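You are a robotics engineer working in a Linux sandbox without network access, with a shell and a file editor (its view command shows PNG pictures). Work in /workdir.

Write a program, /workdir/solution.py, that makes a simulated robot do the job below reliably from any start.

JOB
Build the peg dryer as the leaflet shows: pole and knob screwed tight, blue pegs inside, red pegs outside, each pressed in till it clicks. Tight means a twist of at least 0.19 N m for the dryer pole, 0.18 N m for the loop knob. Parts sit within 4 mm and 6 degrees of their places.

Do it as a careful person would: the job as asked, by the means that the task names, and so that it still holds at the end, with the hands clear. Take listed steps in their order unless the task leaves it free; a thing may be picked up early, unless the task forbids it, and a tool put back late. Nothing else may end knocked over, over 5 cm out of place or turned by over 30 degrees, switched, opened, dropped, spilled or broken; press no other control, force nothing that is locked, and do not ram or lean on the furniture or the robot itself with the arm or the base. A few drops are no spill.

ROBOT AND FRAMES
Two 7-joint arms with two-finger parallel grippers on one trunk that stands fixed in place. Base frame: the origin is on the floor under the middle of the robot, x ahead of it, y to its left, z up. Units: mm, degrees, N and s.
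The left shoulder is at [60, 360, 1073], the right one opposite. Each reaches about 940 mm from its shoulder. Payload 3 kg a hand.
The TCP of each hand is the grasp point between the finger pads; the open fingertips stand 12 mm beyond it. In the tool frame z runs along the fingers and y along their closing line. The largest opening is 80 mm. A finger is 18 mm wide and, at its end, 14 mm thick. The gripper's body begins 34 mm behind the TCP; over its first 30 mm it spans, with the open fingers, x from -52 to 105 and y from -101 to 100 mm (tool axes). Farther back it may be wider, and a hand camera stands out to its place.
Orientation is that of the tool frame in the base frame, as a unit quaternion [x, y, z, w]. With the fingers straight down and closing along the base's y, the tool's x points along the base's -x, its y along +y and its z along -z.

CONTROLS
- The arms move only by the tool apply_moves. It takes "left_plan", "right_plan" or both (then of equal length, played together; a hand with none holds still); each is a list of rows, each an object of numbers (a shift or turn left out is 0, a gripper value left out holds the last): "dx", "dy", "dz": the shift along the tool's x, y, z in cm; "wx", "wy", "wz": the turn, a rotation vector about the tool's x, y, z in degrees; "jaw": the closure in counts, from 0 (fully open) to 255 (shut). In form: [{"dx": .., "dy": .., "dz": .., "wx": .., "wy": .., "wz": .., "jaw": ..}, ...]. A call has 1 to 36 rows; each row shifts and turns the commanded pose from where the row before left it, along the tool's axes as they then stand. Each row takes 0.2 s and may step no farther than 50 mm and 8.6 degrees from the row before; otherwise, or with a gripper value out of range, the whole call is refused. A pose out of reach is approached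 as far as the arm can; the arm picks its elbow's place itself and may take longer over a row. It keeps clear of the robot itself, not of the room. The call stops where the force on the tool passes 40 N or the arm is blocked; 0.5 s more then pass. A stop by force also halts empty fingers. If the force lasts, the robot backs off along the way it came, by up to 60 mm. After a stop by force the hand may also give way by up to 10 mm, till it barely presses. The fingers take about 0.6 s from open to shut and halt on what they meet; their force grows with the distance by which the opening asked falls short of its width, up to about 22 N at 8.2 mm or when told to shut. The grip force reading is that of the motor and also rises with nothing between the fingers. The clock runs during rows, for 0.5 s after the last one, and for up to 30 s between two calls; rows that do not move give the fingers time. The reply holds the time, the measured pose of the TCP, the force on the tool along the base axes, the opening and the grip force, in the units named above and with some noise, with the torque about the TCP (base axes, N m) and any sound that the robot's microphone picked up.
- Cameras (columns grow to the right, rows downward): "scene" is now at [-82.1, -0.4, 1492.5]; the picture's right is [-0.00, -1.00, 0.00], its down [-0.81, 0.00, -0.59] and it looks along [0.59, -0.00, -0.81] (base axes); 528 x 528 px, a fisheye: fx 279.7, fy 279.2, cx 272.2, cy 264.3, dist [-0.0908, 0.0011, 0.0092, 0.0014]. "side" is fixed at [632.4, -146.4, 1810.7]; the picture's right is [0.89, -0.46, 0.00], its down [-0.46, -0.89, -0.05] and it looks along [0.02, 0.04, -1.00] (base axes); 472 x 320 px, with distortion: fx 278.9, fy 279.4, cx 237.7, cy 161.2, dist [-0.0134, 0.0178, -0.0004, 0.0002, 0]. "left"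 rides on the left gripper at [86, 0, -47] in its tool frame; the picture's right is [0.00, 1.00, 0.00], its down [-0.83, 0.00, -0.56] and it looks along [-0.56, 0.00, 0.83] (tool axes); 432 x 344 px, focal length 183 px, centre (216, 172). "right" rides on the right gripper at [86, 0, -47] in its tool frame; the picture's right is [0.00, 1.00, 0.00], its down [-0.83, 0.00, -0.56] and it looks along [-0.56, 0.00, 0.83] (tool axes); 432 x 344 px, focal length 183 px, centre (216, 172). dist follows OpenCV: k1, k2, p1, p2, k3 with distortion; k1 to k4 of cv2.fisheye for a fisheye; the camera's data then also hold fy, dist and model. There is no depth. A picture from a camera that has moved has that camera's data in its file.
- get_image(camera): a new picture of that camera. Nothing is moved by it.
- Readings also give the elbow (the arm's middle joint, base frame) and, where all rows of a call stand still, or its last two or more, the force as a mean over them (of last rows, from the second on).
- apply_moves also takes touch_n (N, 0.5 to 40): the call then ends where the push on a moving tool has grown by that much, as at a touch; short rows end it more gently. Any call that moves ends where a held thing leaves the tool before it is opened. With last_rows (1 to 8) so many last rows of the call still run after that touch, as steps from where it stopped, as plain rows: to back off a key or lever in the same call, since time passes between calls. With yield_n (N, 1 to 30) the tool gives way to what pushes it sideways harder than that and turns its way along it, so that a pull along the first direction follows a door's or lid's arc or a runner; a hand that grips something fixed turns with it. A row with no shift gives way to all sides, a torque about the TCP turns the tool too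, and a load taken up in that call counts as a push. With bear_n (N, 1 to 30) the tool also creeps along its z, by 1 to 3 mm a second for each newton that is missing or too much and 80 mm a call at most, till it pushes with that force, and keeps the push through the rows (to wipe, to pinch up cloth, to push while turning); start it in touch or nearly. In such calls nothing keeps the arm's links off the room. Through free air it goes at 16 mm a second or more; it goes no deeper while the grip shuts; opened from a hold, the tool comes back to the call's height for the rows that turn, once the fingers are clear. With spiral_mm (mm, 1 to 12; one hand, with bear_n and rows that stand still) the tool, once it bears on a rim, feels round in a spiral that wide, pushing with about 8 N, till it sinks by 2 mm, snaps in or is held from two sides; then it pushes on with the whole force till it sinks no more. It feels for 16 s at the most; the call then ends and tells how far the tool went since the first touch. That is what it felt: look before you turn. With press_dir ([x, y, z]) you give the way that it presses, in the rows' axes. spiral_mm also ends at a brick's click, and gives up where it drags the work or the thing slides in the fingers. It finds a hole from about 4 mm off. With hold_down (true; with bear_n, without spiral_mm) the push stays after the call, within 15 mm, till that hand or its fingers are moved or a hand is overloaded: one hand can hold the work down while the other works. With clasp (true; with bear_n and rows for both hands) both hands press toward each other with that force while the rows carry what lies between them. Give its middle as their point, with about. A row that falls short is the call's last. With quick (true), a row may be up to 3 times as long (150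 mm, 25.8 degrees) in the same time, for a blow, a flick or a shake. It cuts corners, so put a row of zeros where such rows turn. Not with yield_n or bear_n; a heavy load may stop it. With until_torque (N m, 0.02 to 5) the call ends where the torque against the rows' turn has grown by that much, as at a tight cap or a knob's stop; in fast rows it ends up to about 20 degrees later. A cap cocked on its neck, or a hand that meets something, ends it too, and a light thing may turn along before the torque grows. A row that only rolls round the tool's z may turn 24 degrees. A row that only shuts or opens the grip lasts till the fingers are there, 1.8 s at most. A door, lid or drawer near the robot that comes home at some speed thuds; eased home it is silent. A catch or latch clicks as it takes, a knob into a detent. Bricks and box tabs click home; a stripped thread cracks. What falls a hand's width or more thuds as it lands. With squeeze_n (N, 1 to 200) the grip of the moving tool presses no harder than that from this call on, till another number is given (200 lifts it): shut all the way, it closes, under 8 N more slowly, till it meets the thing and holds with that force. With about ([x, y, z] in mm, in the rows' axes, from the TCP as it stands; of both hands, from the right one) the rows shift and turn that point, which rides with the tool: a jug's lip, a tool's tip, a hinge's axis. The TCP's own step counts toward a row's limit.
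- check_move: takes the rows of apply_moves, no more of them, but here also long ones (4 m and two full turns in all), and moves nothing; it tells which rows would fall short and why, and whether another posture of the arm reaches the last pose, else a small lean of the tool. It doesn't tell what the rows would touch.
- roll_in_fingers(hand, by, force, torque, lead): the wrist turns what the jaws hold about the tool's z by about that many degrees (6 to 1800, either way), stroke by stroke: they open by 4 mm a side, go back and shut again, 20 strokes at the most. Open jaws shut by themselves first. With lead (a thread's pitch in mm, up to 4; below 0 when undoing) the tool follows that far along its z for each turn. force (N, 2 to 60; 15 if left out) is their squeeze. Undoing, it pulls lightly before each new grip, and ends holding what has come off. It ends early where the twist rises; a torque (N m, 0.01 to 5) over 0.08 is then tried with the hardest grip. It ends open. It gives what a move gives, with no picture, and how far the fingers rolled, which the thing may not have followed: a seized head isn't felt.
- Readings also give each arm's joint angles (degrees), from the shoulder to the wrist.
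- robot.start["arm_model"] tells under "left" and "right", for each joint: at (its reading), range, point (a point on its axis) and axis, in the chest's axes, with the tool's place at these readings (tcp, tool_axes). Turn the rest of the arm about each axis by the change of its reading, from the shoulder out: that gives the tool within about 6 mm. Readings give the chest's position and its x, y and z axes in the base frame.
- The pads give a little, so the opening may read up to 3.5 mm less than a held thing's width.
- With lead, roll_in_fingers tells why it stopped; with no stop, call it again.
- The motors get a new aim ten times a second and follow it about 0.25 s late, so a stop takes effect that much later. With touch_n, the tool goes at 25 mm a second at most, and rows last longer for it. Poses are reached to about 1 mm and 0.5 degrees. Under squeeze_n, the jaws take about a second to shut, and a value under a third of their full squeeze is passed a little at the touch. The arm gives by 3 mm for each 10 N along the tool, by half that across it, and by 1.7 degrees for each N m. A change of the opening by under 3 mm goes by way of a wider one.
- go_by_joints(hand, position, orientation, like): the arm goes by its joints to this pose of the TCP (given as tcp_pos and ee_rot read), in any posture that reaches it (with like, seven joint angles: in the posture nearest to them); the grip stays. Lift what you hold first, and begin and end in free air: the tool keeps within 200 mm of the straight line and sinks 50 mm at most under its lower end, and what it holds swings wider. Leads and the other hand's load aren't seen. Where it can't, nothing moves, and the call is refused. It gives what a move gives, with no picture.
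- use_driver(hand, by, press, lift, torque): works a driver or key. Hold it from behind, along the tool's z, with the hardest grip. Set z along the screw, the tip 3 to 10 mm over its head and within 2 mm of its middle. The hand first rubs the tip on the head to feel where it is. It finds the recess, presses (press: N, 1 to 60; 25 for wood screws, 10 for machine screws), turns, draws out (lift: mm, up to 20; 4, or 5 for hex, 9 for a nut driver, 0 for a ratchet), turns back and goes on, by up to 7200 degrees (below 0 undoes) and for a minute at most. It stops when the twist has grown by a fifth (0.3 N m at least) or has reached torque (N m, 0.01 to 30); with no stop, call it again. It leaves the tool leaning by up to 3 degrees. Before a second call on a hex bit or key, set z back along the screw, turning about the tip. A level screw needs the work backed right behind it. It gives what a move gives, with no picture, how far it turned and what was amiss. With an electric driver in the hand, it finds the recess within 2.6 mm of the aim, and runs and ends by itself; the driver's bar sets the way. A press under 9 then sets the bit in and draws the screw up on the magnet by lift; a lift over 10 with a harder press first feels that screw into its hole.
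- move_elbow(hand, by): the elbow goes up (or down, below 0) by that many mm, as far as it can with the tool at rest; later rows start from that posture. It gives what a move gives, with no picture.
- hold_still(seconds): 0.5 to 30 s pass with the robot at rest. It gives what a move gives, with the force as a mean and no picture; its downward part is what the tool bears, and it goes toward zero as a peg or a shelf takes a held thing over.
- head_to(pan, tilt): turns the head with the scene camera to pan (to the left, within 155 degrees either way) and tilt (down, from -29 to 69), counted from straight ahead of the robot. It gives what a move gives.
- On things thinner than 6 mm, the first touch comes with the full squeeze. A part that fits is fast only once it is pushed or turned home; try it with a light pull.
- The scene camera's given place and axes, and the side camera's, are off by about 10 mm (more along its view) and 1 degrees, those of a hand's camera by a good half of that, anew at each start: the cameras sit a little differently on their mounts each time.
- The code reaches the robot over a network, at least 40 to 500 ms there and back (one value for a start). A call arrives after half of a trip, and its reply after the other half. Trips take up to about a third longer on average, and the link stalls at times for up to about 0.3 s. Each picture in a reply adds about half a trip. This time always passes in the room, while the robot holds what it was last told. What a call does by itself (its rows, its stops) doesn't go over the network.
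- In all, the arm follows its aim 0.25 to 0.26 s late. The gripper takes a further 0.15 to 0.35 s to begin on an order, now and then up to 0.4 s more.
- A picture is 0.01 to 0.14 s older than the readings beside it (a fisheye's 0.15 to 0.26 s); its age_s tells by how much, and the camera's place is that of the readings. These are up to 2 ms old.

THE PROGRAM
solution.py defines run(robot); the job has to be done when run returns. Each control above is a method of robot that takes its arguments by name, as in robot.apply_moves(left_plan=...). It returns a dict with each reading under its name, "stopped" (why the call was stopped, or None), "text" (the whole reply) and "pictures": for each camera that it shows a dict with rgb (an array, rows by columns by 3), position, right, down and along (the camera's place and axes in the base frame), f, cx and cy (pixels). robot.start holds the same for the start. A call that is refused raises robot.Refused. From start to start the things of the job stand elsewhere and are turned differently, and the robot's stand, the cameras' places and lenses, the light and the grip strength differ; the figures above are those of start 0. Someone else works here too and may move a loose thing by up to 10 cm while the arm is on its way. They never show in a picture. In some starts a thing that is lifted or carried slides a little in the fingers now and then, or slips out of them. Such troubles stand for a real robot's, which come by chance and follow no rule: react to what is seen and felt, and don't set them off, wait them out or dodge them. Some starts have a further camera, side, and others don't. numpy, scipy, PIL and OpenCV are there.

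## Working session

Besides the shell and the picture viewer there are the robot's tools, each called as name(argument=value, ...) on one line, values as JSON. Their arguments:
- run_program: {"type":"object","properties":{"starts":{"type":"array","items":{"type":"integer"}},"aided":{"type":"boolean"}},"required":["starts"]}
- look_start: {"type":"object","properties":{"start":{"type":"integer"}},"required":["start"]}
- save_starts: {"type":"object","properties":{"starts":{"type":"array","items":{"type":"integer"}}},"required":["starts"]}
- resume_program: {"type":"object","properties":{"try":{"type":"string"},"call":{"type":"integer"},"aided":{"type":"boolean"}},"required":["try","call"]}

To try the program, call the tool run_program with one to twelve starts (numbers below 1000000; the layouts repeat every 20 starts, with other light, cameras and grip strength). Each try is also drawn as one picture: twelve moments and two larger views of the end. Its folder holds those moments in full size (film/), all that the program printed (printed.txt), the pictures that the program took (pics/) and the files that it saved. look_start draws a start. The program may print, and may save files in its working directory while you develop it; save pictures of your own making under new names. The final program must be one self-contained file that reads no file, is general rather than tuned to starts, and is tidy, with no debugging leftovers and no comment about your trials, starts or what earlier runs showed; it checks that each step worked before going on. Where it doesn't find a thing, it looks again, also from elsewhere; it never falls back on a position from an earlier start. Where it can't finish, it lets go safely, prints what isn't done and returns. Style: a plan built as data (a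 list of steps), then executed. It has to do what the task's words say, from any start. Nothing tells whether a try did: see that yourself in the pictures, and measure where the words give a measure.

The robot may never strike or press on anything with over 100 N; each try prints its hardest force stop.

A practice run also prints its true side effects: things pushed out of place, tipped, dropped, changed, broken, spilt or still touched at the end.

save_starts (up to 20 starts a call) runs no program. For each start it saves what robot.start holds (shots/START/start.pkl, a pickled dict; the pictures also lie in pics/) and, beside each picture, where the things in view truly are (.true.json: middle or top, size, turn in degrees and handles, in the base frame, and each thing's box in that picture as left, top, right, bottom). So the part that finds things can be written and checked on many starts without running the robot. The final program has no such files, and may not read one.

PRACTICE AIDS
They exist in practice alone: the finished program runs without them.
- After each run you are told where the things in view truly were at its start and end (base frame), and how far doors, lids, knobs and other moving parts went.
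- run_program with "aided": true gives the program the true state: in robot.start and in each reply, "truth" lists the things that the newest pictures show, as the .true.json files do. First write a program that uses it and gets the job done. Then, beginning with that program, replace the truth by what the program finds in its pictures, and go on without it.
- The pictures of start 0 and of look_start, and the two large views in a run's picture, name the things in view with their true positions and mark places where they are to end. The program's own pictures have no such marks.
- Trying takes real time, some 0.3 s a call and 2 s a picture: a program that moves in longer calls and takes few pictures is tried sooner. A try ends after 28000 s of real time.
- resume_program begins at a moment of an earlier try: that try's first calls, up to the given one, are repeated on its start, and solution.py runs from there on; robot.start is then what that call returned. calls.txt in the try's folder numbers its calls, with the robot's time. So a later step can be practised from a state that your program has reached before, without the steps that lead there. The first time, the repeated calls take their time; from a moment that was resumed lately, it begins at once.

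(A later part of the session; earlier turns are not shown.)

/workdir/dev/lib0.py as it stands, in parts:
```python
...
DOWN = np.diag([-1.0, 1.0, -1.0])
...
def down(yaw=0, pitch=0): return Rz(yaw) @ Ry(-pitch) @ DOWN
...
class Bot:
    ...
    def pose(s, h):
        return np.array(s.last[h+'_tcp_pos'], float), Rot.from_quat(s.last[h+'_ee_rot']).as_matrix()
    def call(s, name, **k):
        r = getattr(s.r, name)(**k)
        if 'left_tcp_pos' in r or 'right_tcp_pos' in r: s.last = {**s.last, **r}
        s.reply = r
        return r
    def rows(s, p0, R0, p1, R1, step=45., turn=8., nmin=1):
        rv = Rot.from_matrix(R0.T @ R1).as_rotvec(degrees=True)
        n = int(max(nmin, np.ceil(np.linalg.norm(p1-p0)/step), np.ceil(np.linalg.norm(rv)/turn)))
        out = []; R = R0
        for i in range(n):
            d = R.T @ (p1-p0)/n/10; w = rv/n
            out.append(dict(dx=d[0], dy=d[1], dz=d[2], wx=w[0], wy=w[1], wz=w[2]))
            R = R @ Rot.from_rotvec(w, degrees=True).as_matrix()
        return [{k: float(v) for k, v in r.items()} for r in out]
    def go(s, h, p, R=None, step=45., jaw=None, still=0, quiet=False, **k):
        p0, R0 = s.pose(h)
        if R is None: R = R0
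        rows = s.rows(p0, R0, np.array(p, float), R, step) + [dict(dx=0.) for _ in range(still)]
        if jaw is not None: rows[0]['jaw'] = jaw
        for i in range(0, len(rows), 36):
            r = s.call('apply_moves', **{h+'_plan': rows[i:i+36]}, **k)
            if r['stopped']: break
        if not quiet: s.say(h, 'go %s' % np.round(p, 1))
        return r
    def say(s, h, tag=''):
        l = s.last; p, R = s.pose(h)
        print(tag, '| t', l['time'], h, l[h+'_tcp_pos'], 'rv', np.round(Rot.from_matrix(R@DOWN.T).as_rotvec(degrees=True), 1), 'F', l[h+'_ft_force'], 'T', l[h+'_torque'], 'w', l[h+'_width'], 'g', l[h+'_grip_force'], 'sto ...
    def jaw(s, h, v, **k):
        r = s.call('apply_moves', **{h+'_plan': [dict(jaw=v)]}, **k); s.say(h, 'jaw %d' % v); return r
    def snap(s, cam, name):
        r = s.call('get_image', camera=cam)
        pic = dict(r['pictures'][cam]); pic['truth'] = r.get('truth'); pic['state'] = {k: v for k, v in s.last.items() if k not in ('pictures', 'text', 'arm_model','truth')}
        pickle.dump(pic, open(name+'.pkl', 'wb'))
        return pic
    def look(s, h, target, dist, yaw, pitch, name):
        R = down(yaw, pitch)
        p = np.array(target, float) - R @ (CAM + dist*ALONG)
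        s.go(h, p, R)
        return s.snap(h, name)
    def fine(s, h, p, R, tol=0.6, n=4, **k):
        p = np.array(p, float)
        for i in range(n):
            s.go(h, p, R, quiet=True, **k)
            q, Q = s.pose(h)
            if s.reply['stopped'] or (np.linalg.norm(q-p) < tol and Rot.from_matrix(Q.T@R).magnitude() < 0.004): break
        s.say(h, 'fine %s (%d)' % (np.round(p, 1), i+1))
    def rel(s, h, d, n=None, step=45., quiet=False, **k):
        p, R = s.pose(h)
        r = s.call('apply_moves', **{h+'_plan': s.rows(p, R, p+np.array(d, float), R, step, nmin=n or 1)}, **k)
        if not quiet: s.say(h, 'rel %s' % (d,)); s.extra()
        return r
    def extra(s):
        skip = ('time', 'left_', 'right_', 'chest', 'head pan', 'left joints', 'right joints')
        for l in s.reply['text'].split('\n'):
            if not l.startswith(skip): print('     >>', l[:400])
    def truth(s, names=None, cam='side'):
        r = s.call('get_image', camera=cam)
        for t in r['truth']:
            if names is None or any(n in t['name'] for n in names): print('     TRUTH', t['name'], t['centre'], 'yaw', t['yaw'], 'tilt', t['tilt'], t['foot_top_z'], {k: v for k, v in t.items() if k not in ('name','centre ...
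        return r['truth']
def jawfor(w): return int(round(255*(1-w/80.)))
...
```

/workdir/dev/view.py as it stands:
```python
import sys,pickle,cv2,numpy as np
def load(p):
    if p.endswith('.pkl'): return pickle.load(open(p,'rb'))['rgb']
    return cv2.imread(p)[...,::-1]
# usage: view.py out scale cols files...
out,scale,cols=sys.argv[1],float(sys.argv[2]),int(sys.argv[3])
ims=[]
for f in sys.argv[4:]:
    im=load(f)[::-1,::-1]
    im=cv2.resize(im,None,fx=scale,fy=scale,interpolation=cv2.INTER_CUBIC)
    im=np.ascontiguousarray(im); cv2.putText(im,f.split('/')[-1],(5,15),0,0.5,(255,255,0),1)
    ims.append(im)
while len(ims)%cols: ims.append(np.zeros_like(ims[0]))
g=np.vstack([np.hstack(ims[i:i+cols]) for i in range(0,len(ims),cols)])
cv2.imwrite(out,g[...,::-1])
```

View /workdir/pics/a.png

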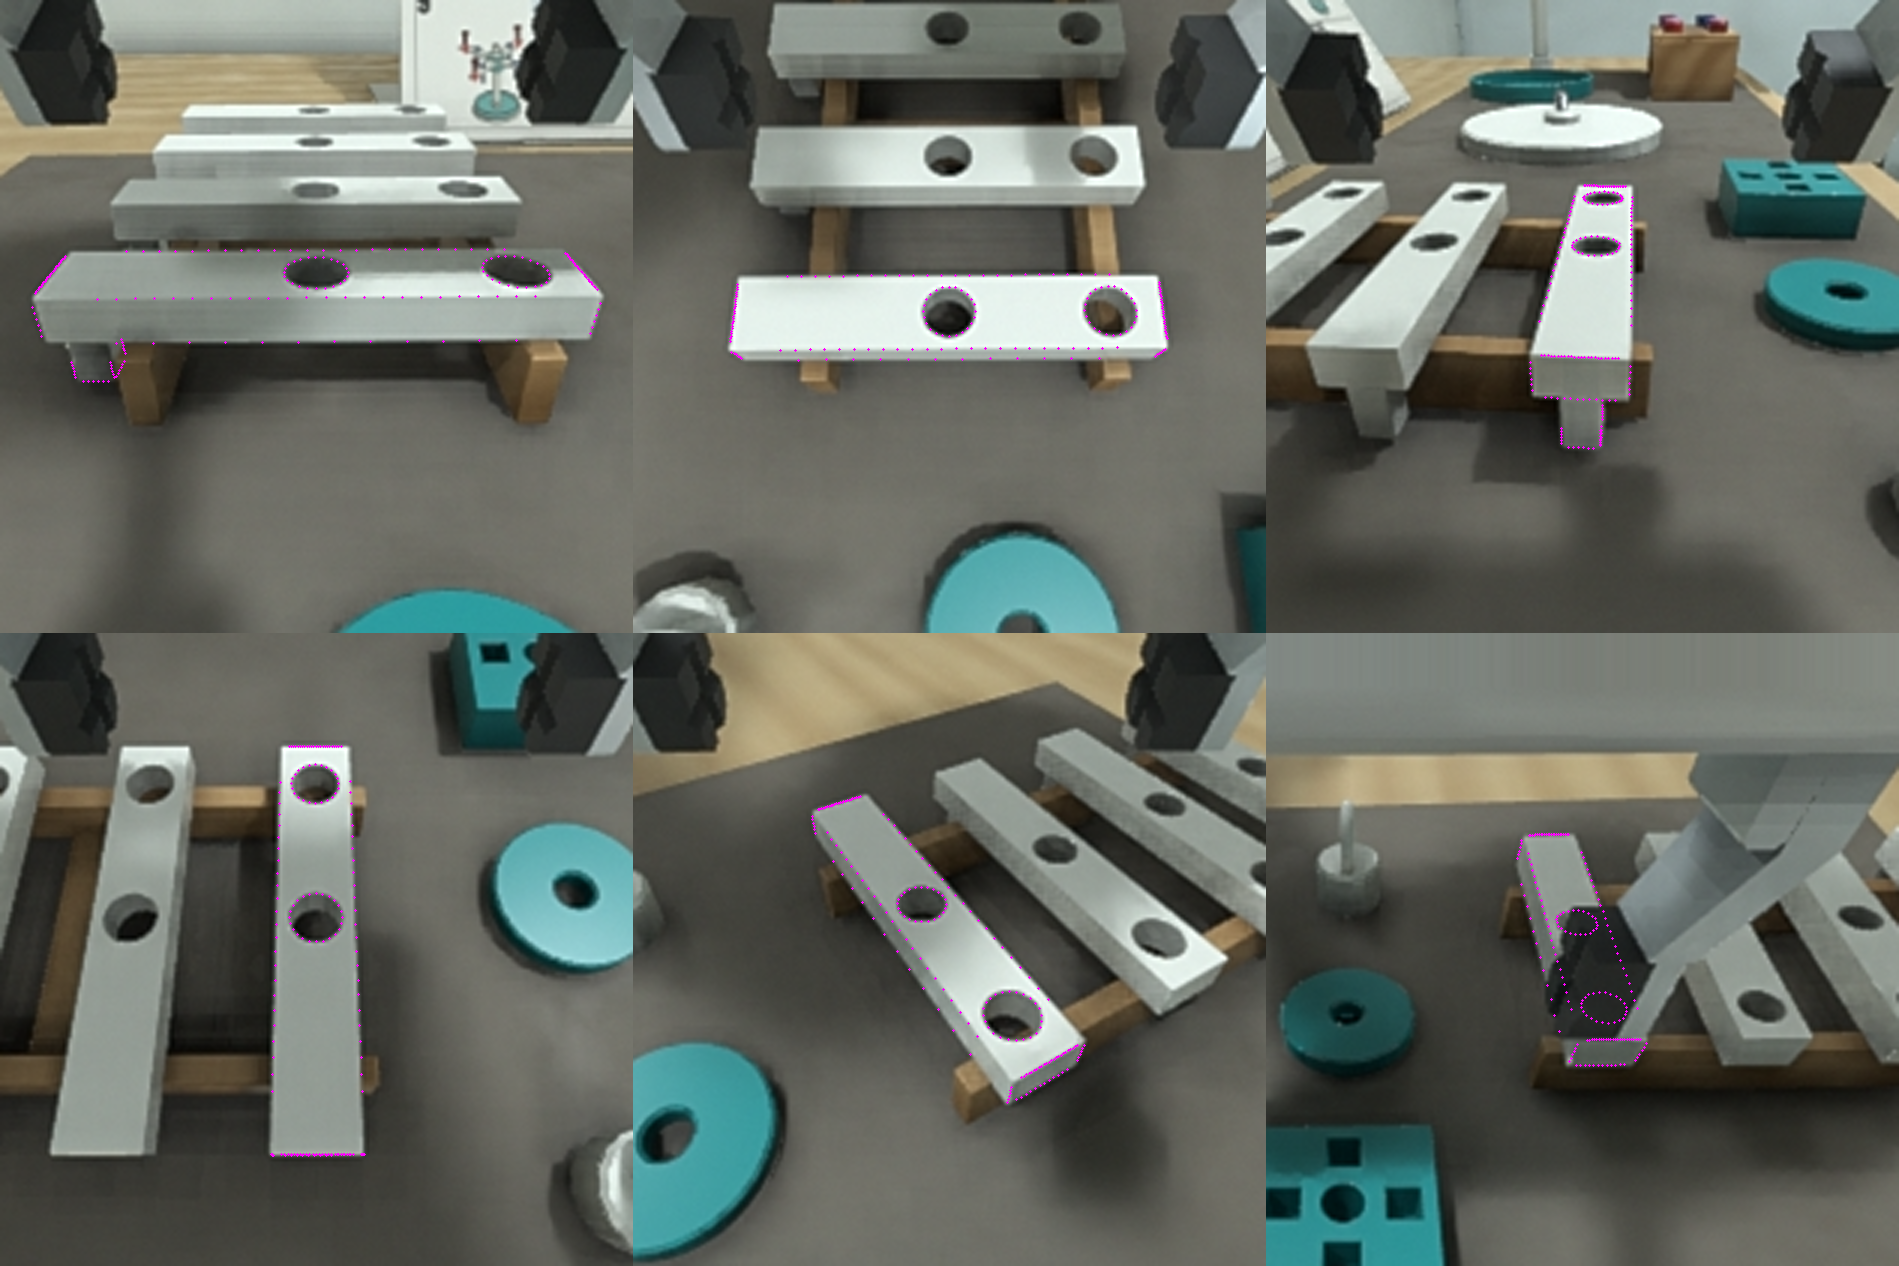

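View /workdir/pics/b.png

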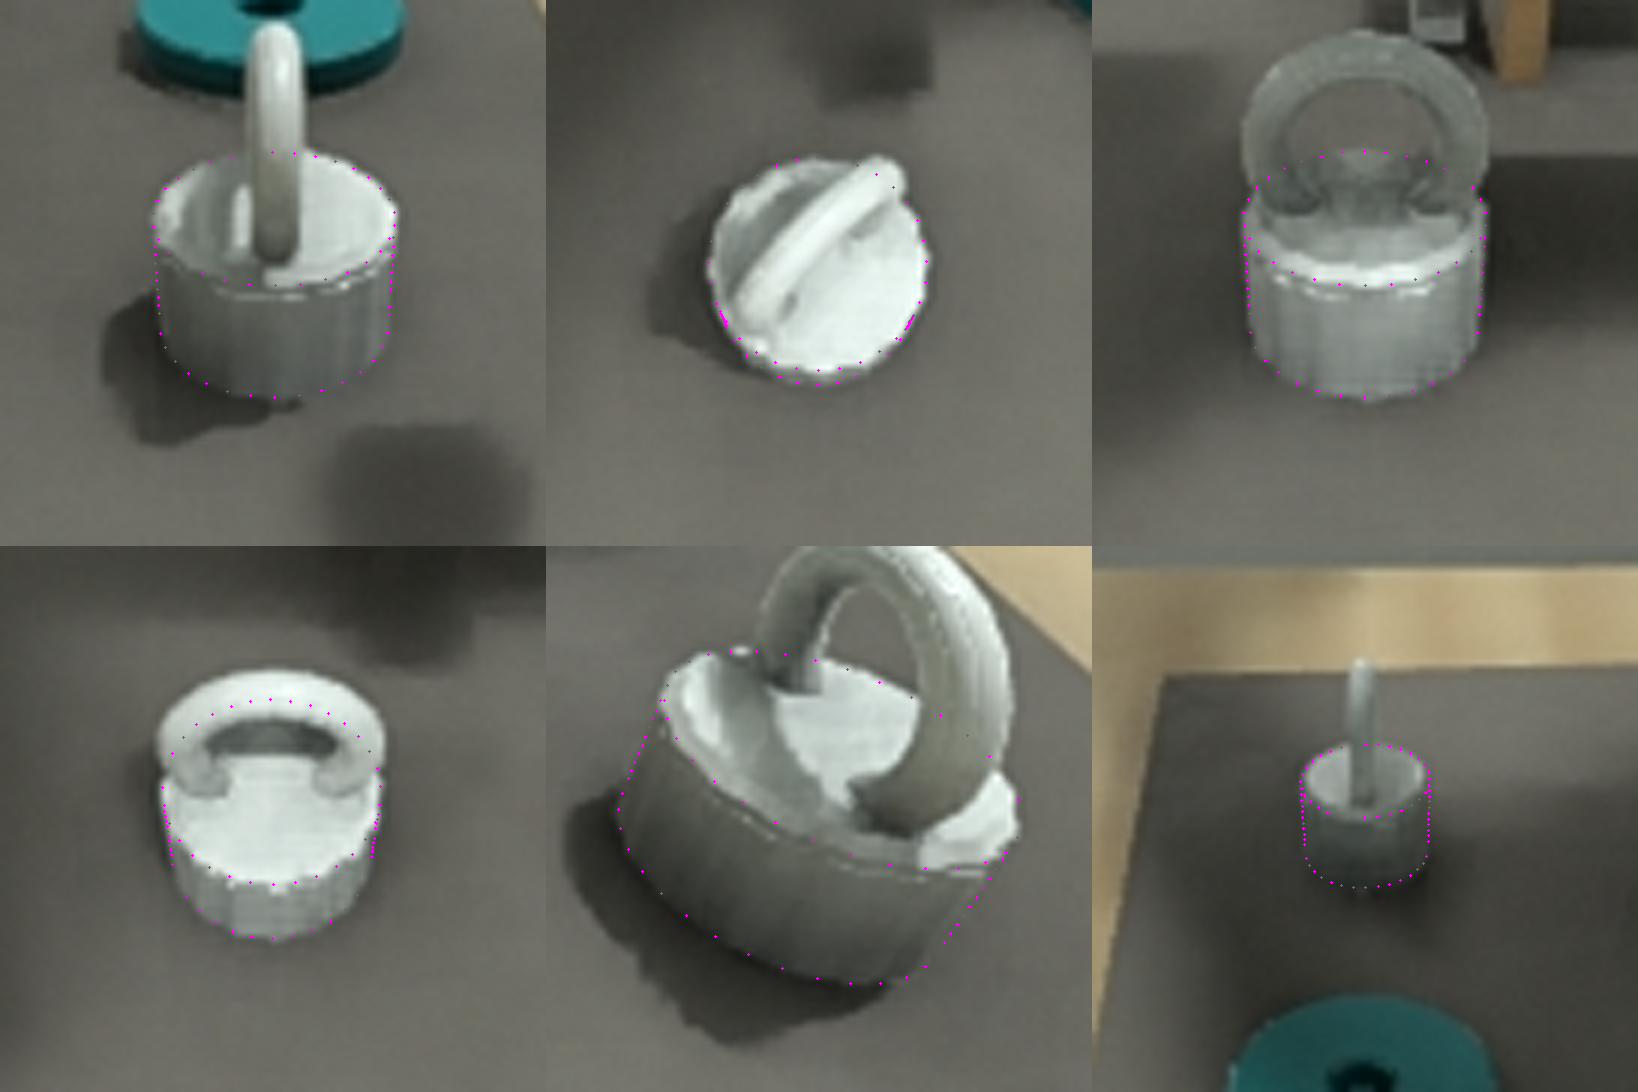

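```bash
cd /workdir; python3 - <<'E'
s=open('dev/lib0.py').read()
a=s.index("    def rows(s,"); b=s.index("    def go(s,")
s=s[:a]+'''    def rows(s, p0, R0, p1, R1, step=45., turn=7.5, nmin=1, h=None):
        def split(R):
            M = R@DOWN.T; z = M[:, 2]; ax = np.cross([0, 0, 1], z); n = np.linalg.norm(ax)
            sw = ax/n*np.arctan2(n, z[2]) if n > 1e-9 else np.zeros(3)
            T = Rot.from_rotvec(sw).as_matrix().T@M; yaw = np.degrees(np.arctan2(T[1, 0], T[0, 0]))
            return sw, yaw
        (s0, y0), (s1, y1) = split(R0), split(R1)
        if h:
            mid = -65 if h == 'left' else 60
            y0 = (y0-mid+180) % 360+mid-180; y1 = (y1-mid+180) % 360+mid-180
        else: y1 = y0+(y1-y0+180) % 360-180
        n = int(max(nmin, np.ceil(np.linalg.norm(p1-p0)/step), np.ceil(np.hypot(y1-y0, np.degrees(np.linalg.norm(s1-s0)))/turn)))
        out = []; R = R0
        for i in range(1, n+1):
            t = i/n; Q = Rot.from_rotvec(s0+(s1-s0)*t).as_matrix()@down(y0+(y1-y0)*t)
            d = R.T @ (p1-p0)/n/10; w = Rot.from_matrix(R.T@Q).as_rotvec(degrees=True)
            out.append(dict(dx=d[0], dy=d[1], dz=d[2], wx=w[0], wy=w[1], wz=w[2])); R = Q
        return [{k: float(v) for k, v in r.items()} for r in out]
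'''+s[b:]
s=s.replace("R, step) + [dict","R, step, h=h) + [dict")
s=s.replace("'left joints', 'right joints')","'left joints', 'right joints', 'stops so far')")
s=s.replace("'stop', s.reply.get('stopped'))","'STOP' if s.reply.get('stopped') else '')")
s=s.replace("if not quiet: s.say(h, 'go %s' % np.round(p, 1))","if not quiet or r['stopped']: s.say(h, 'go %s' % np.round(p, 1)); s.extra()")
open('dev/lib0.py','w').write(s)
E
cat > dev/e5.py <<'E'
def run(robot):
    b = Bot(robot); tr = robot.start['truth']
    b.call('head_to', pan=0, tilt=40)
    h = 'right'
    b.go('left', [550, 350, 1050], down())
    b.go('right', [600, -300, 1000], down())
    b.go('right', [600, -220, 950], down(0,0))
    for i,(yaw,pit,d) in enumerate([(0,0,190),(0,25,190),(50,10,190)]):
        b.look('right', [820,-225,760], d, yaw, pit, 'dish%d'%i)
    b.go('right', [700, -200, 1050], down(0,20))
    b.go('right', [700, -395, 1050], down(0,20))
    for i,(z,yaw,pit,d) in enumerate([(920,0,50,140),(930,0,20,130),(860,0,35,210),(920,-40,30,140)]):
        b.look('right', [830,-395,z], d, yaw, pit, 'pole%d'%i)
    b.go('right', [700, -300, 1050], down(0,0))
    b.go('right', [700, -100, 950], down(0,0))
    for i,(yaw,pit,d) in enumerate([(30,20,160),(30,0,190)]):
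        b.look('right', [760,-20,765], d, yaw, pit, 'rfoot%d'%i)
    # foot
    b.fine(h, [760, -20, 810], down(), jaw=jawfor(50))
    b.go(h, [760, -20, 777], down()); b.jaw(h, 255)
    b.rel(h, [0, 0, 8]); b.fine(h, [665, -30, 784], down(), step=15)
    b.rel(h, [0, 0, -11]); b.jaw(h, jawfor(50)); b.rel(h, [0, 0, 80]); b.truth(['foot'])
    b.snap(h, 'footB')
    # deadband
    for i in range(14):
        b.call('apply_moves', right_plan=[dict(dy=0.02)]); print(b.last['right_tcp_pos'], b.last['right_joint angles'])
    # dish
    b.go(h, [800, -177, 860], down(), jaw=jawfor(25))
    b.fine(h, [820, -177, 790], down())
    b.rel(h, [0, 0, -35], n=18, touch_n=3); b.rel(h, [0, 0, 1.5]); b.jaw(h, 255)
    p, R = b.pose(h); off = p-[820, -245, 749]; print('off', off)
    b.snap(h, 'dishgrip0')
    b.rel(h, [0, 0, 60], step=15); b.call('hold_still', seconds=0.5); b.say(h, 'weigh'); b.snap(h, 'dishgrip1'); b.truth(['dish'])
    b.go(h, [790, 20, 830], down(), step=25)
    b.fine(h, np.array([665, -30, 790])+off, down(), step=25); b.snap(h, 'dishgrip2'); b.truth(['dish'])
    b.fine(h, np.array([665, -30, 774])+off, down(), step=25)
    b.rel(h, [0, 0, -15], n=15, touch_n=3); b.snap(h, 'dishgrip3'); b.truth(['dish', 'foot'])
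    b.jaw(h, jawfor(25)); b.extra(); b.rel(h, [0, 0, 80]); b.truth(['dish', 'foot'])
    b.look(h, [665, -30, 770], 170, 0, 0, 'dishon')
    # pole
    b.go(h, [700, -250, 1020], down())
    b.fine(h, [830, -395, 985], down(), jaw=jawfor(35)); b.snap(h, 'polegrip0')
    b.rel(h, [0, 0, -45]); b.rel(h, [0, 0, -30], n=15, touch_n=3); b.rel(h, [0, 0, 2]); b.jaw(h, 255); b.snap(h, 'polegrip1')
    b.rel(h, [0, 0, 40], step=8); b.call('hold_still', seconds=0.5); b.say(h, 'weigh'); b.snap(h, 'polegrip2'); b.truth(['pole'])
E
cat dev/lib0.py dev/e5.py > solution.py
```

```text
(no output)
```

run_program(starts=[6], aided=true)

```text
start 6: the program ran to its end; ended at 108 s after 103 calls; force stops 0; side effects: dryer pole is still touched; picture: runs/008_start6/film.png
truly, at the start (base frame, mm): weighted foot middle [760.0, -20.0, 767.0], turned -90.0 degrees; drip dish middle [820.0, -245.0, 758.0], turned -90.0 degrees; square hub middle [630.0, 145.0, 760.0], turned -90.0 degrees; lock disc middle [630.0, 240.0, 753.0], turned -90.0 degrees; dryer arm middle [717.0, 260.0, 766.0], turned -90.0 degrees; dryer arm middle [769.0, 260.0, 766.0], turned -90.0 degrees; dryer arm middle [821.0, 260.0, 766.0], turned -90.0 degrees; dryer arm middle [873.0, 260.0, 766.0], turned -90.0 degrees; dryer pole middle [830.0, -395.0, 855.0], turned -90.0 degrees; loop knob middle [630.0, 330.0, 770.0], turned -90.0 degrees; fork peg middle [622.0, -352.0, 790.0], turned -90.0 degrees; fork peg middle [667.0, -352.0, 790.0], turned -90.0 degrees; fork peg middle [622.0, -262.0, 790.0], turned -90.0 degrees; fork peg middle [667.0, -217.0, 790.0], turned -90.0 degrees; fork peg middle [622.0, -307.0, 790.0], turned -90.0 degrees; fork peg middle [667.0,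 -307.0, 790.0], turned -90.0 degrees
truly, at the end (base frame, mm): weighted foot middle [666.0, -30.0, 767.0], turned -90.0 degrees; drip dish middle [665.0, -30.0, 772.0], turned -90.0 degrees; square hub middle [630.0, 145.0, 760.0], turned -90.0 degrees; lock disc middle [630.0, 240.0, 753.0], turned -90.0 degrees; dryer arm middle [717.0, 260.0, 766.0], turned -90.0 degrees; dryer arm middle [769.0, 260.0, 766.0], turned -90.0 degrees; dryer arm middle [821.0, 260.0, 766.0], turned -90.0 degrees; dryer arm middle [873.0, 260.0, 766.0], turned -90.0 degrees; dryer pole middle [830.0, -394.0, 895.0], turned -90.0 degrees; loop knob middle [630.0, 330.0, 770.0], turned -90.0 degrees; fork peg middle [622.0, -353.0, 790.0], turned -90.0 degrees; fork peg middle [667.0, -353.0, 790.0], turned -90.0 degrees; fork peg middle [622.0, -263.0, 790.0], turned -90.0 degrees; fork peg middle [667.0, -218.0, 790.0], turned -90.0 degrees; fork peg middle [622.0, -308.0, 790.0], turned -90.0 degrees; fork peg middle [667.0, -308.0, 790.0], turned -90.0 degrees
.02, -0.01] w 3.4 g 23.5 
     TRUTH drip dish [665.0, -29.0, 799.0] yaw -90.0 tilt 0 [790.0, 808.0] {}
fine [664.5  38.3 790.5] (4) | t 82.6 right [664.6, 38.8, 790.9] rv [ 0.  -0.1  0.2] F [0.3, 0.5, -1.1] T [0.06, -0.01, 0.02] w 3.4 g 24.3 
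rel [0, 0, -15] | t 86.0 right [664.7, 38.1, 779.6] rv [0.  0.2 0.2] F [0.1, 0.1, 0.1] T [0.0, -0.02, 0.05] w 3.4 g 24.4 STOP
     >> stopped in row 14 (right hand): the force on the tool changed by as much as was asked; the commanded pose now lies on the row's line, as far along as the tool got
     TRUTH weighted foot [666.0, -30.0, 767.0] yaw -90.0 tilt 0 [749.0, 785.0] {}
     TRUTH drip dish [665.0, -30.0, 772.0] yaw -90.0 tilt 0 [763.0, 781.0] {}
jaw 175 | t 87.6 right [664.7, 38.1, 779.6] rv [0.  0.2 0.1] F [-0.1, -0.2, -0.3] T [0.0, 0.01, 0.01] w 25.5 g 0.0 
rel [0, 0, 80] | t 88.7 right [662.7, 37.7, 859.6] rv [0.  0.2 0.1] F [-0.2, 0.2, -0.7] T [0.01, 0.01, 0.0] w 25.5 g 0.1 
     TRUTH weighted foot [666.0, -30.0, 767.0] yaw -90.0 tilt 0 [749.0, 785.0] {}
     TRUTH drip dish [665.0, -30.0, 772.0] yaw -90.0 tilt 0 [763.0, 781.0] {}
go [655.4 -30.  863.6] | t 90.1 right [656.4, -30.6, 863.7] rv [ 0.2 -0.1 -0.2] F [-0.5, 0.0, -0.2] T [0.04, 0.02, 0.01] w 25.5 g 0.0 
go [ 700 -250 1020] | t 92.3 right [699.8, -248.0, 1020.5] rv [ 0.2  0.  -0.2] F [0.8, 0.5, 0.1] T [-0.04, 0.06, 0.01] w 25.5 g 0.0 
fine [ 830. -395.  985.] (4) | t 98.1 right [830.2, -394.9, 985.7] rv [0.1 0.3 0.1] F [-0.1, 1.1, 0.4] T [0.03, -0.01, 0.0] w 35.3 g 0.2 
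rel [0, 0, -45] | t 99.2 right [831.1, -394.5, 939.9] rv [0.1 0.1 0.1] F [-0.4, -0.3, -0.6] T [0.0, 0.01, 0.0] w 35.3 g 0.1 
rel [0, 0, -30] | t 102.5 right [830.9, -394.8, 919.6] rv [0.1 0.  0.1] F [-0.8, 0.0, 0.0] T [-0.01, 0.01, -0.01] w 35.3 g 0.0 STOP
     >> stopped in row 13 (right hand): the force on the tool changed by as much as was asked; the commanded pose now lies on the row's line, as far along as the tool got
rel [0, 0, 2] | t 103.3 right [830.2, -394.9, 921.1] rv [0.1 0.  0.1] F [0.2, 0.4, 0.2] T [0.02, 0.01, -0.01] w 35.3 g 0.1 
jaw 255 | t 104.5 right [830.0, -394.8, 921.8] rv [0.1 0.  0.1] F [0.7, -0.5, 0.3] T [0.04, 0.02, 0.0] w 11.8 g 23.9 
rel [0, 0, 40] | t 106.3 right [829.9, -394.4, 961.5] rv [0.  0.  0.1] F [0.0, 0.1, -0.2] T [0.04, 0.03, -0.03] w 11.8 g 23.4 
weigh | t 107.5 right [829.9, -394.3, 961.1] rv [0.1 0.  0.1] F [0.0, -0.6, -0.1] T [0.01, 0.01, 0.01] w 11.8 g 23.6 
     TRUTH dryer pole [830.0, -394.0, 894.0] yaw -90.0 tilt 0 [796.0, 993.0] {}
```

```bash
cd /workdir; R=runs/008_start6; sed -n '15,62p' $R/printed.txt | cut -c1-170;  python3 dev/view.py pics/a.png 1.4 3 $R/{pole0,pole2,dishgrip1,dishgrip2,dishgrip3,dishon,polegrip0,polegrip1,polegrip2}.pkl; tail -1 $R/calls.txt
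```

```text
go [731.5 -36.4 843.8] | t 27.9 right [730.9, -35.2, 843.4] rv [  5.5 -19.4  29.6] F [-0.9, -0.5, -0.4] T [0.03, -0.02, -0.04] w 79.9 g 0.1 
go [742.  -30.4 875.1] | t 29.4 right [741.1, -31.2, 874.9] rv [ 0.   0.5 30.1] F [-0.3, 0.9, -0.1] T [0.0, -0.04, 0.03] w 79.9 g 0.1 
fine [760. -20. 810.] (4) | t 33.7 right [760.0, -19.7, 809.7] rv [ 0.2 -0.1  0.3] F [-1.0, -0.2, -0.2] T [-0.01, -0.02, 0.01] w 49.8 g 0.0 
go [760 -20 777] | t 34.6 right [759.5, -20.4, 777.8] rv [-0.2  0.3 -0.2] F [-0.9, 0.0, -0.2] T [-0.01, -0.03, 0.01] w 49.8 g 0.0 
jaw 255 | t 36.3 right [759.2, -20.4, 776.8] rv [-0.2  0.5 -0.2] F [-0.6, -0.3, 0.5] T [-0.13, 0.06, 0.01] w 28.0 g 24.1 
rel [0, 0, 8] | t 37.1 right [759.0, -20.9, 780.0] rv [-0.2  0.6 -0.2] F [-0.3, -0.6, -10.4] T [-0.01, -0.02, 0.0] w 28.0 g 24.3 
fine [665. -30. 784.] (4) | t 41.7 right [665.6, -30.2, 783.7] rv [-0.1  0.3  0.3] F [0.4, 0.2, -11.0] T [-0.01, 0.0, -0.02] w 28.0 g 24.0 
rel [0, 0, -11] | t 42.5 right [665.5, -30.1, 776.5] rv [-0.1  0.2  0.3] F [2.0, 2.6, -3.0] T [-0.02, 0.02, -0.04] w 28.0 g 24.2 
jaw 96 | t 44.6 right [665.4, -30.2, 776.7] rv [-0.1  0.3  0.3] F [0.1, -0.3, 0.3] T [0.0, 0.01, 0.01] w 49.7 g 0.0 
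rel [0, 0, 80] | t 45.6 right [665.1, -30.0, 851.5] rv [0.  0.2 0.3] F [-0.9, -0.1, -1.1] T [-0.01, 0.04, -0.02] w 49.7 g 0.0 
     TRUTH weighted foot [666.0, -30.0, 767.0] yaw -90.0 tilt 0 [749.0, 785.0] {}
[664.8, -30.1, 852.7] [35.2, 40.1, -7.8, 93.4, 7.0, 47.1, 24.3]
[664.8, -30.1, 852.7] [35.2, 40.1, -7.8, 93.4, 7.0, 47.1, 24.3]
[664.8, -30.1, 852.7] [35.2, 40.1, -7.8, 93.4, 7.0, 47.1, 24.3]
[665.1, -29.1, 853.6] [35.3, 40.1, -7.8, 93.3, 6.9, 47.2, 24.4]
[665.1, -29.1, 853.6] [35.3, 40.1, -7.8, 93.3, 6.9, 47.2, 24.4]
[665.1, -29.1, 853.6] [35.3, 40.1, -7.8, 93.3, 6.9, 47.2, 24.4]
[665.1, -29.1, 853.6] [35.3, 40.1, -7.8, 93.3, 6.9, 47.2, 24.4]
[665.1, -29.1, 853.6] [35.3, 40.1, -7.8, 93.3, 6.9, 47.2, 24.4]
[665.1, -29.1, 853.6] [35.3, 40.1, -7.8, 93.3, 6.9, 47.2, 24.4]
[665.1, -29.1, 853.6] [35.3, 40.1, -7.8, 93.3, 6.9, 47.2, 24.4]
[665.0, -28.0, 853.6] [35.4, 40.1, -7.8, 93.2, 6.9, 47.3, 24.4]
[665.0, -28.1, 853.5] [35.4, 40.1, -7.8, 93.2, 6.9, 47.3, 24.4]
[665.0, -28.1, 853.6] [35.4, 40.1, -7.8, 93.2, 6.9, 47.3, 24.4]
[665.0, -28.1, 853.6] [35.4, 40.1, -7.8, 93.2, 6.9, 47.3, 24.4]
go [ 800 -177  860] | t 59.2 right [800.0, -176.8, 859.1] rv [0.1 0.1 0. ] F [-0.1, 0.7, -0.7] T [-0.02, -0.01, -0.05] w 24.9 g 0.1 
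fine [ 820. -177.  790.] (4) | t 62.8 right [820.3, -177.1, 789.7] rv [ 0.  -0.1 -0.1] F [-0.3, 0.1, 0.0] T [-0.01, 0.0, -0.01] w 24.9 g 0.1 
rel [0, 0, -35] | t 66.7 right [819.7, -177.1, 764.4] rv [-0.1 -0.1 -0.1] F [-0.7, 0.7, 0.0] T [0.0, -0.01, 0.01] w 24.9 g 0.0 STOP
     >> stopped in row 16 (right hand): the force on the tool changed by as much as was asked; the commanded pose now lies on the row's line, as far along as the tool got
rel [0, 0, 1.5] | t 67.5 right [819.7, -177.2, 766.6] rv [ 0.  -0.1 -0.1] F [0.2, 0.1, 0.4] T [0.03, 0.0, 0.01] w 24.9 g 0.1 
jaw 255 | t 68.9 right [819.5, -176.7, 765.5] rv [0.  0.2 0.3] F [0.5, 0.1, -0.3] T [0.04, 0.05, 0.03] w 3.4 g 24.0 
off [-0.5 68.3 16.5]
rel [0, 0, 60] | t 70.6 right [819.1, -177.7, 825.7] rv [0.  0.2 0.3] F [0.5, 1.0, -1.1] T [0.02, 0.0, 0.03] w 3.4 g 23.9 
weigh | t 71.7 right [818.9, -177.5, 826.2] rv [0.  0.2 0.3] F [-0.3, -0.3, 0.2] T [0.03, 0.02, -0.02] w 3.4 g 24.5 
     TRUTH drip dish [819.0, -246.0, 819.0] yaw -90.0 tilt 0 [810.0, 828.0] {}
go [790  20 830] | t 74.1 right [795.1, -29.2, 829.4] rv [0.1 0.1 0.2] F [-1.2, 0.5, -0.6] T [0.02, 0.02, -0.02] w 3.4 g 23.8 
     >> right hand out of reach, approached as far as the arm can: row 7 (row 7: the arm is stretched; short by 26.0 mm and 0.0 degrees)
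fine [664.5  38.3 806.5] (4) | t 78.8 right [664.5, 39.2, 806.4] rv [-0.2 -0.1  0.2] F [0.2, -0.2, -0.6] T [0.0, 0.02, -0.01] w 3.4 g 23.5 
     TRUTH drip dish [665.0, -29.0, 799.0] yaw -90.0 tilt 0 [790.0, 808.0] {}
fine [664.5  38.3 790.5] (4) | t 82.6 right [664.6, 38.8, 790.9] rv [ 0.  -0.1  0.2] F [0.3, 0.5, -1.1] T [0.06, -0.01, 0.02] w 3.4 g 24.3 
rel [0, 0, -15] | t 86.0 right [664.7, 38.1, 779.6] rv [0.  0.2 0.2] F [0.1, 0.1, 0.1] T [0.0, -0.02, 0.05] w 3.4 g 24.4 STOP
     >> stopped in row 14 (right hand): the force on the tool changed by as much as was asked; the commanded pose now lies on the row's line, as far along as the tool got
     TRUTH weighted foot [666.0, -30.0, 767.0] yaw -90.0 tilt 0 [749.0, 785.0] {}
     TRUTH drip dish [665.0, -30.0, 772.0] yaw -90.0 tilt 0 [763.0, 781.0] {}
jaw 175 | t 87.6 right [664.7, 38.1, 779.6] rv [0.  0.2 0.1] F [-0.1, -0.2, -0.3] T [0.0, 0.01, 0.01] w 25.5 g 0.0 
rel [0, 0, 80] | t 88.7 right [662.7, 37.7, 859.6] rv [0.  0.2 0.1] F [-0.2, 0.2, -0.7] T [0.01, 0.01, 0.0] w 25.5 g 0.1 
     TRUTH weighted foot [666.0, -30.0, 767.0] yaw -90.0 tilt 0 [749.0, 785.0] {}
     TRUTH drip dish [665.0, -30.0, 772.0] yaw -90.0 tilt 0 [763.0, 781.0] {}
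103 107.8 s get_image
```

View /workdir/pics/a.png

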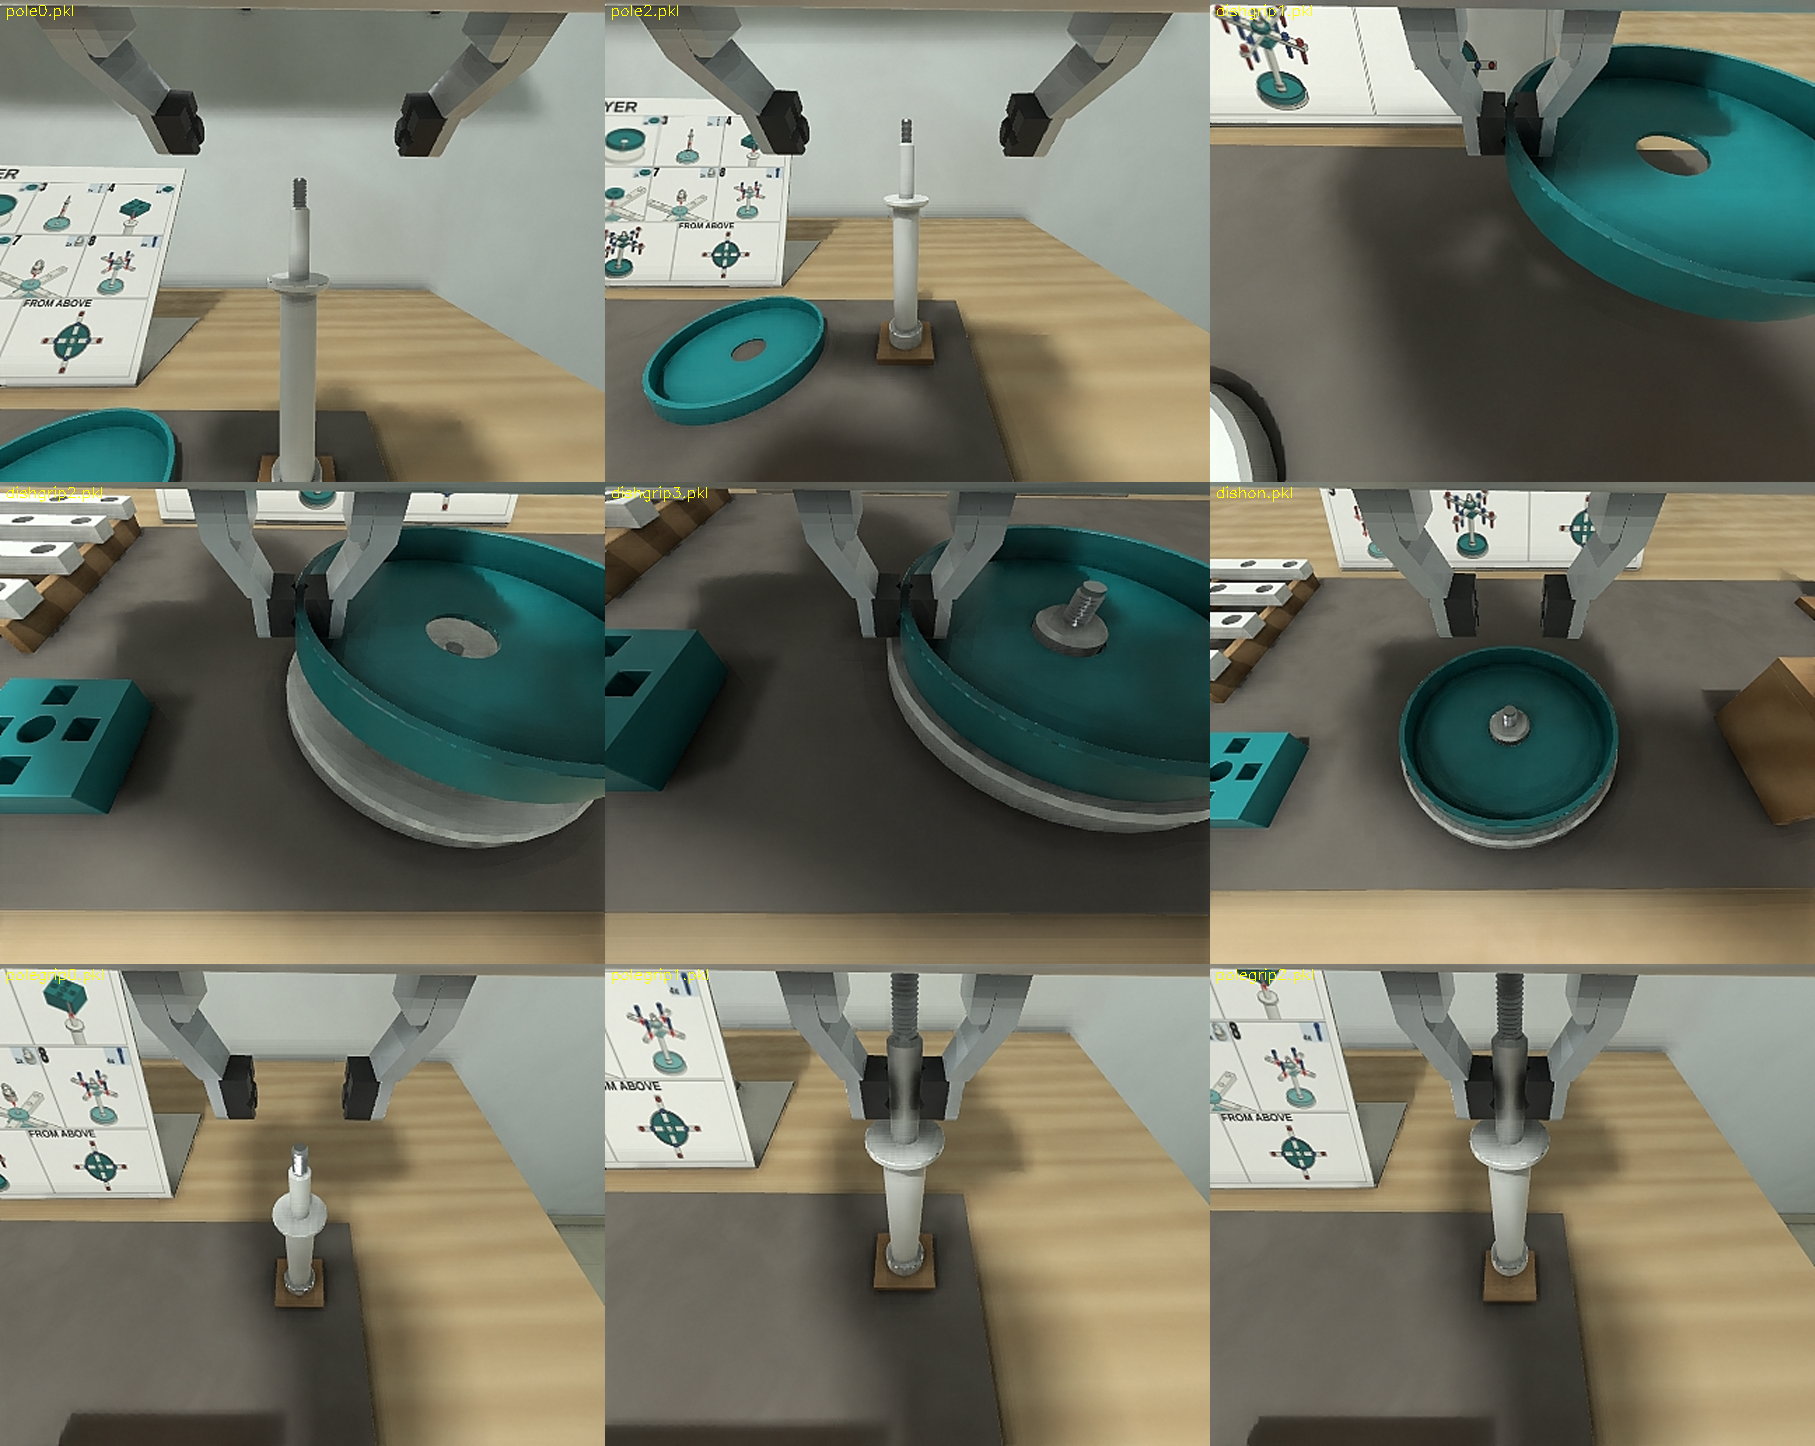

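```bash
cd /workdir; cat > dev/e6.py <<'E'
def run(robot):
    b = Bot(robot); h = 'right'
    b.go(h, [740, -170, 1010], down(), step=25)
    b.go(h, [665, -30, 1010], down(), step=25)
    for i in range(8):
        b.call('apply_moves', right_plan=[dict(dz=0.2)]); print('2mm', b.last['right_tcp_pos'])
    for i in range(4):
        b.call('apply_moves', right_plan=[dict(dz=0.4)]); print('4mm', b.last['right_tcp_pos'])
    b.call('apply_moves', right_plan=[dict(dz=-3)]); print('up', b.last['right_tcp_pos'])
    b.go('left', [640, 200, 900], down(-90, 30))
    b.go('left', [660, 90, 830], down(-90, 45)); b.snap('left', 'poleside')
    b.fine(h, [665.3, -30.2, 955], down()); b.snap('left', 'poleside2'); b.snap(h, 'poleover')
    b.rel(h, [0, 0, -20], n=20, touch_n=3); b.truth(['pole', 'foot']); b.snap('left', 'poleside3')
    r = b.call('apply_moves', right_plan=[dict(dx=0.)]*5, bear_n=6); b.say(h, 'bear'); b.extra(); b.truth(['pole', 'foot'])
    for i in range(3):
        r = b.call('apply_moves', right_plan=[dict(wz=12.)]*5, bear_n=4, until_torque=0.1); b.say(h, 'turn'); b.extra(); b.truth(['pole', 'foot'])
        if i == 1: break
    b.jaw(h, jawfor(22)); b.truth(['pole'])
    b.call('apply_moves', right_plan=[dict(wz=-24.)]*5); b.say(h, 'back')
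    r = b.call('roll_in_fingers', hand=h, by=720, force=20, torque=0.07, lead=1.5); b.say(h, 'roll'); b.extra(); b.truth(['pole', 'foot']); b.snap('left', 'poleside4')
E
cat dev/lib0.py dev/e6.py > solution.py
```

```text
(no output)
```

resume_program(try="runs/008_start6", call=103, aided=true)

```text
start 6: the program ran to its end; ended at 217 s after 39 calls; force stops 1, the hardest at 43 N; side effects: none; picture: runs/009_start6/film.png
truly, at the start (base frame, mm): weighted foot middle [760.0, -20.0, 767.0], turned -90.0 degrees; drip dish middle [820.0, -245.0, 758.0], turned -90.0 degrees; square hub middle [630.0, 145.0, 760.0], turned -90.0 degrees; lock disc middle [630.0, 240.0, 753.0], turned -90.0 degrees; dryer arm middle [717.0, 260.0, 766.0], turned -90.0 degrees; dryer arm middle [769.0, 260.0, 766.0], turned -90.0 degrees; dryer arm middle [821.0, 260.0, 766.0], turned -90.0 degrees; dryer arm middle [873.0, 260.0, 766.0], turned -90.0 degrees; dryer pole middle [830.0, -395.0, 855.0], turned -90.0 degrees; loop knob middle [630.0, 330.0, 770.0], turned -90.0 degrees; fork peg middle [622.0, -352.0, 790.0], turned -90.0 degrees; fork peg middle [667.0, -352.0, 790.0], turned -90.0 degrees; fork peg middle [622.0, -262.0, 790.0], turned -90.0 degrees; fork peg middle [667.0, -217.0, 790.0], turned -90.0 degrees; fork peg middle [622.0, -307.0, 790.0], turned -90.0 degrees; fork peg middle [667.0, -307.0, 790.0], turned -90.0 degrees
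truly, at the end (base frame, mm): weighted foot middle [664.0, -30.0, 767.0], turned -91.0 degrees; drip dish middle [663.0, -30.0, 772.0], turned -91.0 degrees; square hub middle [630.0, 145.0, 760.0], turned -90.0 degrees; lock disc middle [630.0, 240.0, 753.0], turned -90.0 degrees; dryer arm middle [717.0, 260.0, 766.0], turned -90.0 degrees; dryer arm middle [769.0, 260.0, 766.0], turned -90.0 degrees; dryer arm middle [821.0, 260.0, 766.0], turned -90.0 degrees; dryer arm middle [873.0, 260.0, 766.0], turned -90.0 degrees; dryer pole middle [664.0, -30.0, 871.0], turned 7.0 degrees; loop knob middle [630.0, 330.0, 770.0], turned -90.0 degrees; fork peg middle [623.0, -352.0, 790.0], turned -90.0 degrees; fork peg middle [668.0, -352.0, 790.0], turned -90.0 degrees; fork peg middle [668.0, -217.0, 790.0], turned -90.0 degrees; fork peg middle [623.0, -307.0, 790.0], turned -90.0 degrees; fork peg middle [623.0, -217.0, 790.0], turned -90.0 degrees; dryer board middle [740.0, -20.0, 744.0], turned -90.0 degrees
 900.6] rv [-23.5 -23.4 -87.8] F [0.3, 0.2, 0.5] T [0.07, -0.03, 0.04] w 80.0 g 0.0 
go [660  90 830] | t 126.6 left [659.2, 89.3, 830.7] rv [-35.1 -35.2 -85. ] F [0.4, 0.4, 0.2] T [-0.01, 0.01, -0.03] w 80.0 g 0.1 
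fine [665.3 -30.2 955. ] (4) | t 130.4 right [665.6, -29.6, 954.9] rv [ 0.5  0.3 -0.1] F [-0.6, 0.3, -1.2] T [-0.02, 0.0, -0.01] w 11.3 g 24.0 
rel [0, 0, -20] | t 134.5 right [665.8, -30.3, 940.5] rv [ 0.3  0.3 -0.1] F [1.1, -0.1, 0.1] T [-0.05, -0.06, 0.0] w 11.3 g 24.2 STOP
     >> stopped in row 16 (right hand): the force on the tool changed by as much as was asked; the commanded pose now lies on the row's line, as far along as the tool got
     TRUTH weighted foot [666.0, -30.0, 767.0] yaw -90.0 tilt 0 [749.0, 785.0] {}
     TRUTH dryer pole [666.0, -30.0, 874.0] yaw -90.0 tilt 0 [776.0, 973.0] {}
bear | t 136.6 right [665.9, -30.2, 940.5] rv [ 0.3  0.3 -0.1] F [-0.7, -0.7, 6.0] T [-0.1, 0.01, 0.01] w 11.3 g 23.9 
     TRUTH weighted foot [666.0, -30.0, 767.0] yaw -90.0 tilt 0 [749.0, 785.0] {}
     TRUTH dryer pole [666.0, -30.0, 874.0] yaw -90.0 tilt 0 [776.0, 973.0] {}
turn | t 138.5 right [665.8, -30.5, 940.2] rv [  0.2   0.5 -60.3] F [-0.5, 0.3, 3.5] T [0.0, 0.08, -0.02] w 11.3 g 23.5 
     TRUTH weighted foot [666.0, -30.0, 767.0] yaw -90.0 tilt 0 [749.0, 785.0] {}
     TRUTH dryer pole [666.0, -30.0, 874.0] yaw -150.0 tilt 0 [775.0, 972.0] {}
turn | t 140.4 right [664.3, -29.4, 937.9] rv [  -0.     1.5 -108.8] F [1.4, -3.7, -0.3] T [-0.08, -0.06, 0.02] w 11.3 g 24.3 STOP
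     >> stopped in row 5 (right hand): the force on the tool passed its limit at 43 N (the readings are from after the stop); the commanded pose is now the measured one
     TRUTH weighted foot [664.0, -30.0, 767.0] yaw -91.0 tilt 0 [749.0, 785.0] {}
     TRUTH dryer pole [664.0, -30.0, 874.0] yaw 165.0 tilt 0 [775.0, 972.0] {}
jaw 185 | t 141.8 right [664.6, -28.0, 937.9] rv [  -0.     1.5 -108.3] F [-0.2, 0.5, -0.5] T [0.01, 0.01, -0.02] w 21.8 g 0.0 
     TRUTH dryer pole [664.0, -30.0, 874.0] yaw 165.0 tilt 0 [775.0, 972.0] {}
back | t 143.7 right [664.9, -27.1, 938.0] rv [ 1.4  0.7 12.1] F [0.8, 0.0, 0.3] T [0.0, 0.0, -0.05] w 21.8 g 0.1 
roll | t 217.0 right [664.3, -29.7, 936.3] rv [  1.9  -0.6 155.9] F [0.3, 0.0, -0.6] T [0.01, 0.02, 0.0] w 19.6 g 0.2 
     >> fingers rolled: 517.0
     >> strokes: 10
     TRUTH weighted foot [664.0, -30.0, 767.0] yaw -91.0 tilt 0 [749.0, 785.0] {}
     TRUTH dryer pole [664.0, -30.0, 871.0] yaw 7.0 tilt 0 [773.0, 970.0] {}
```

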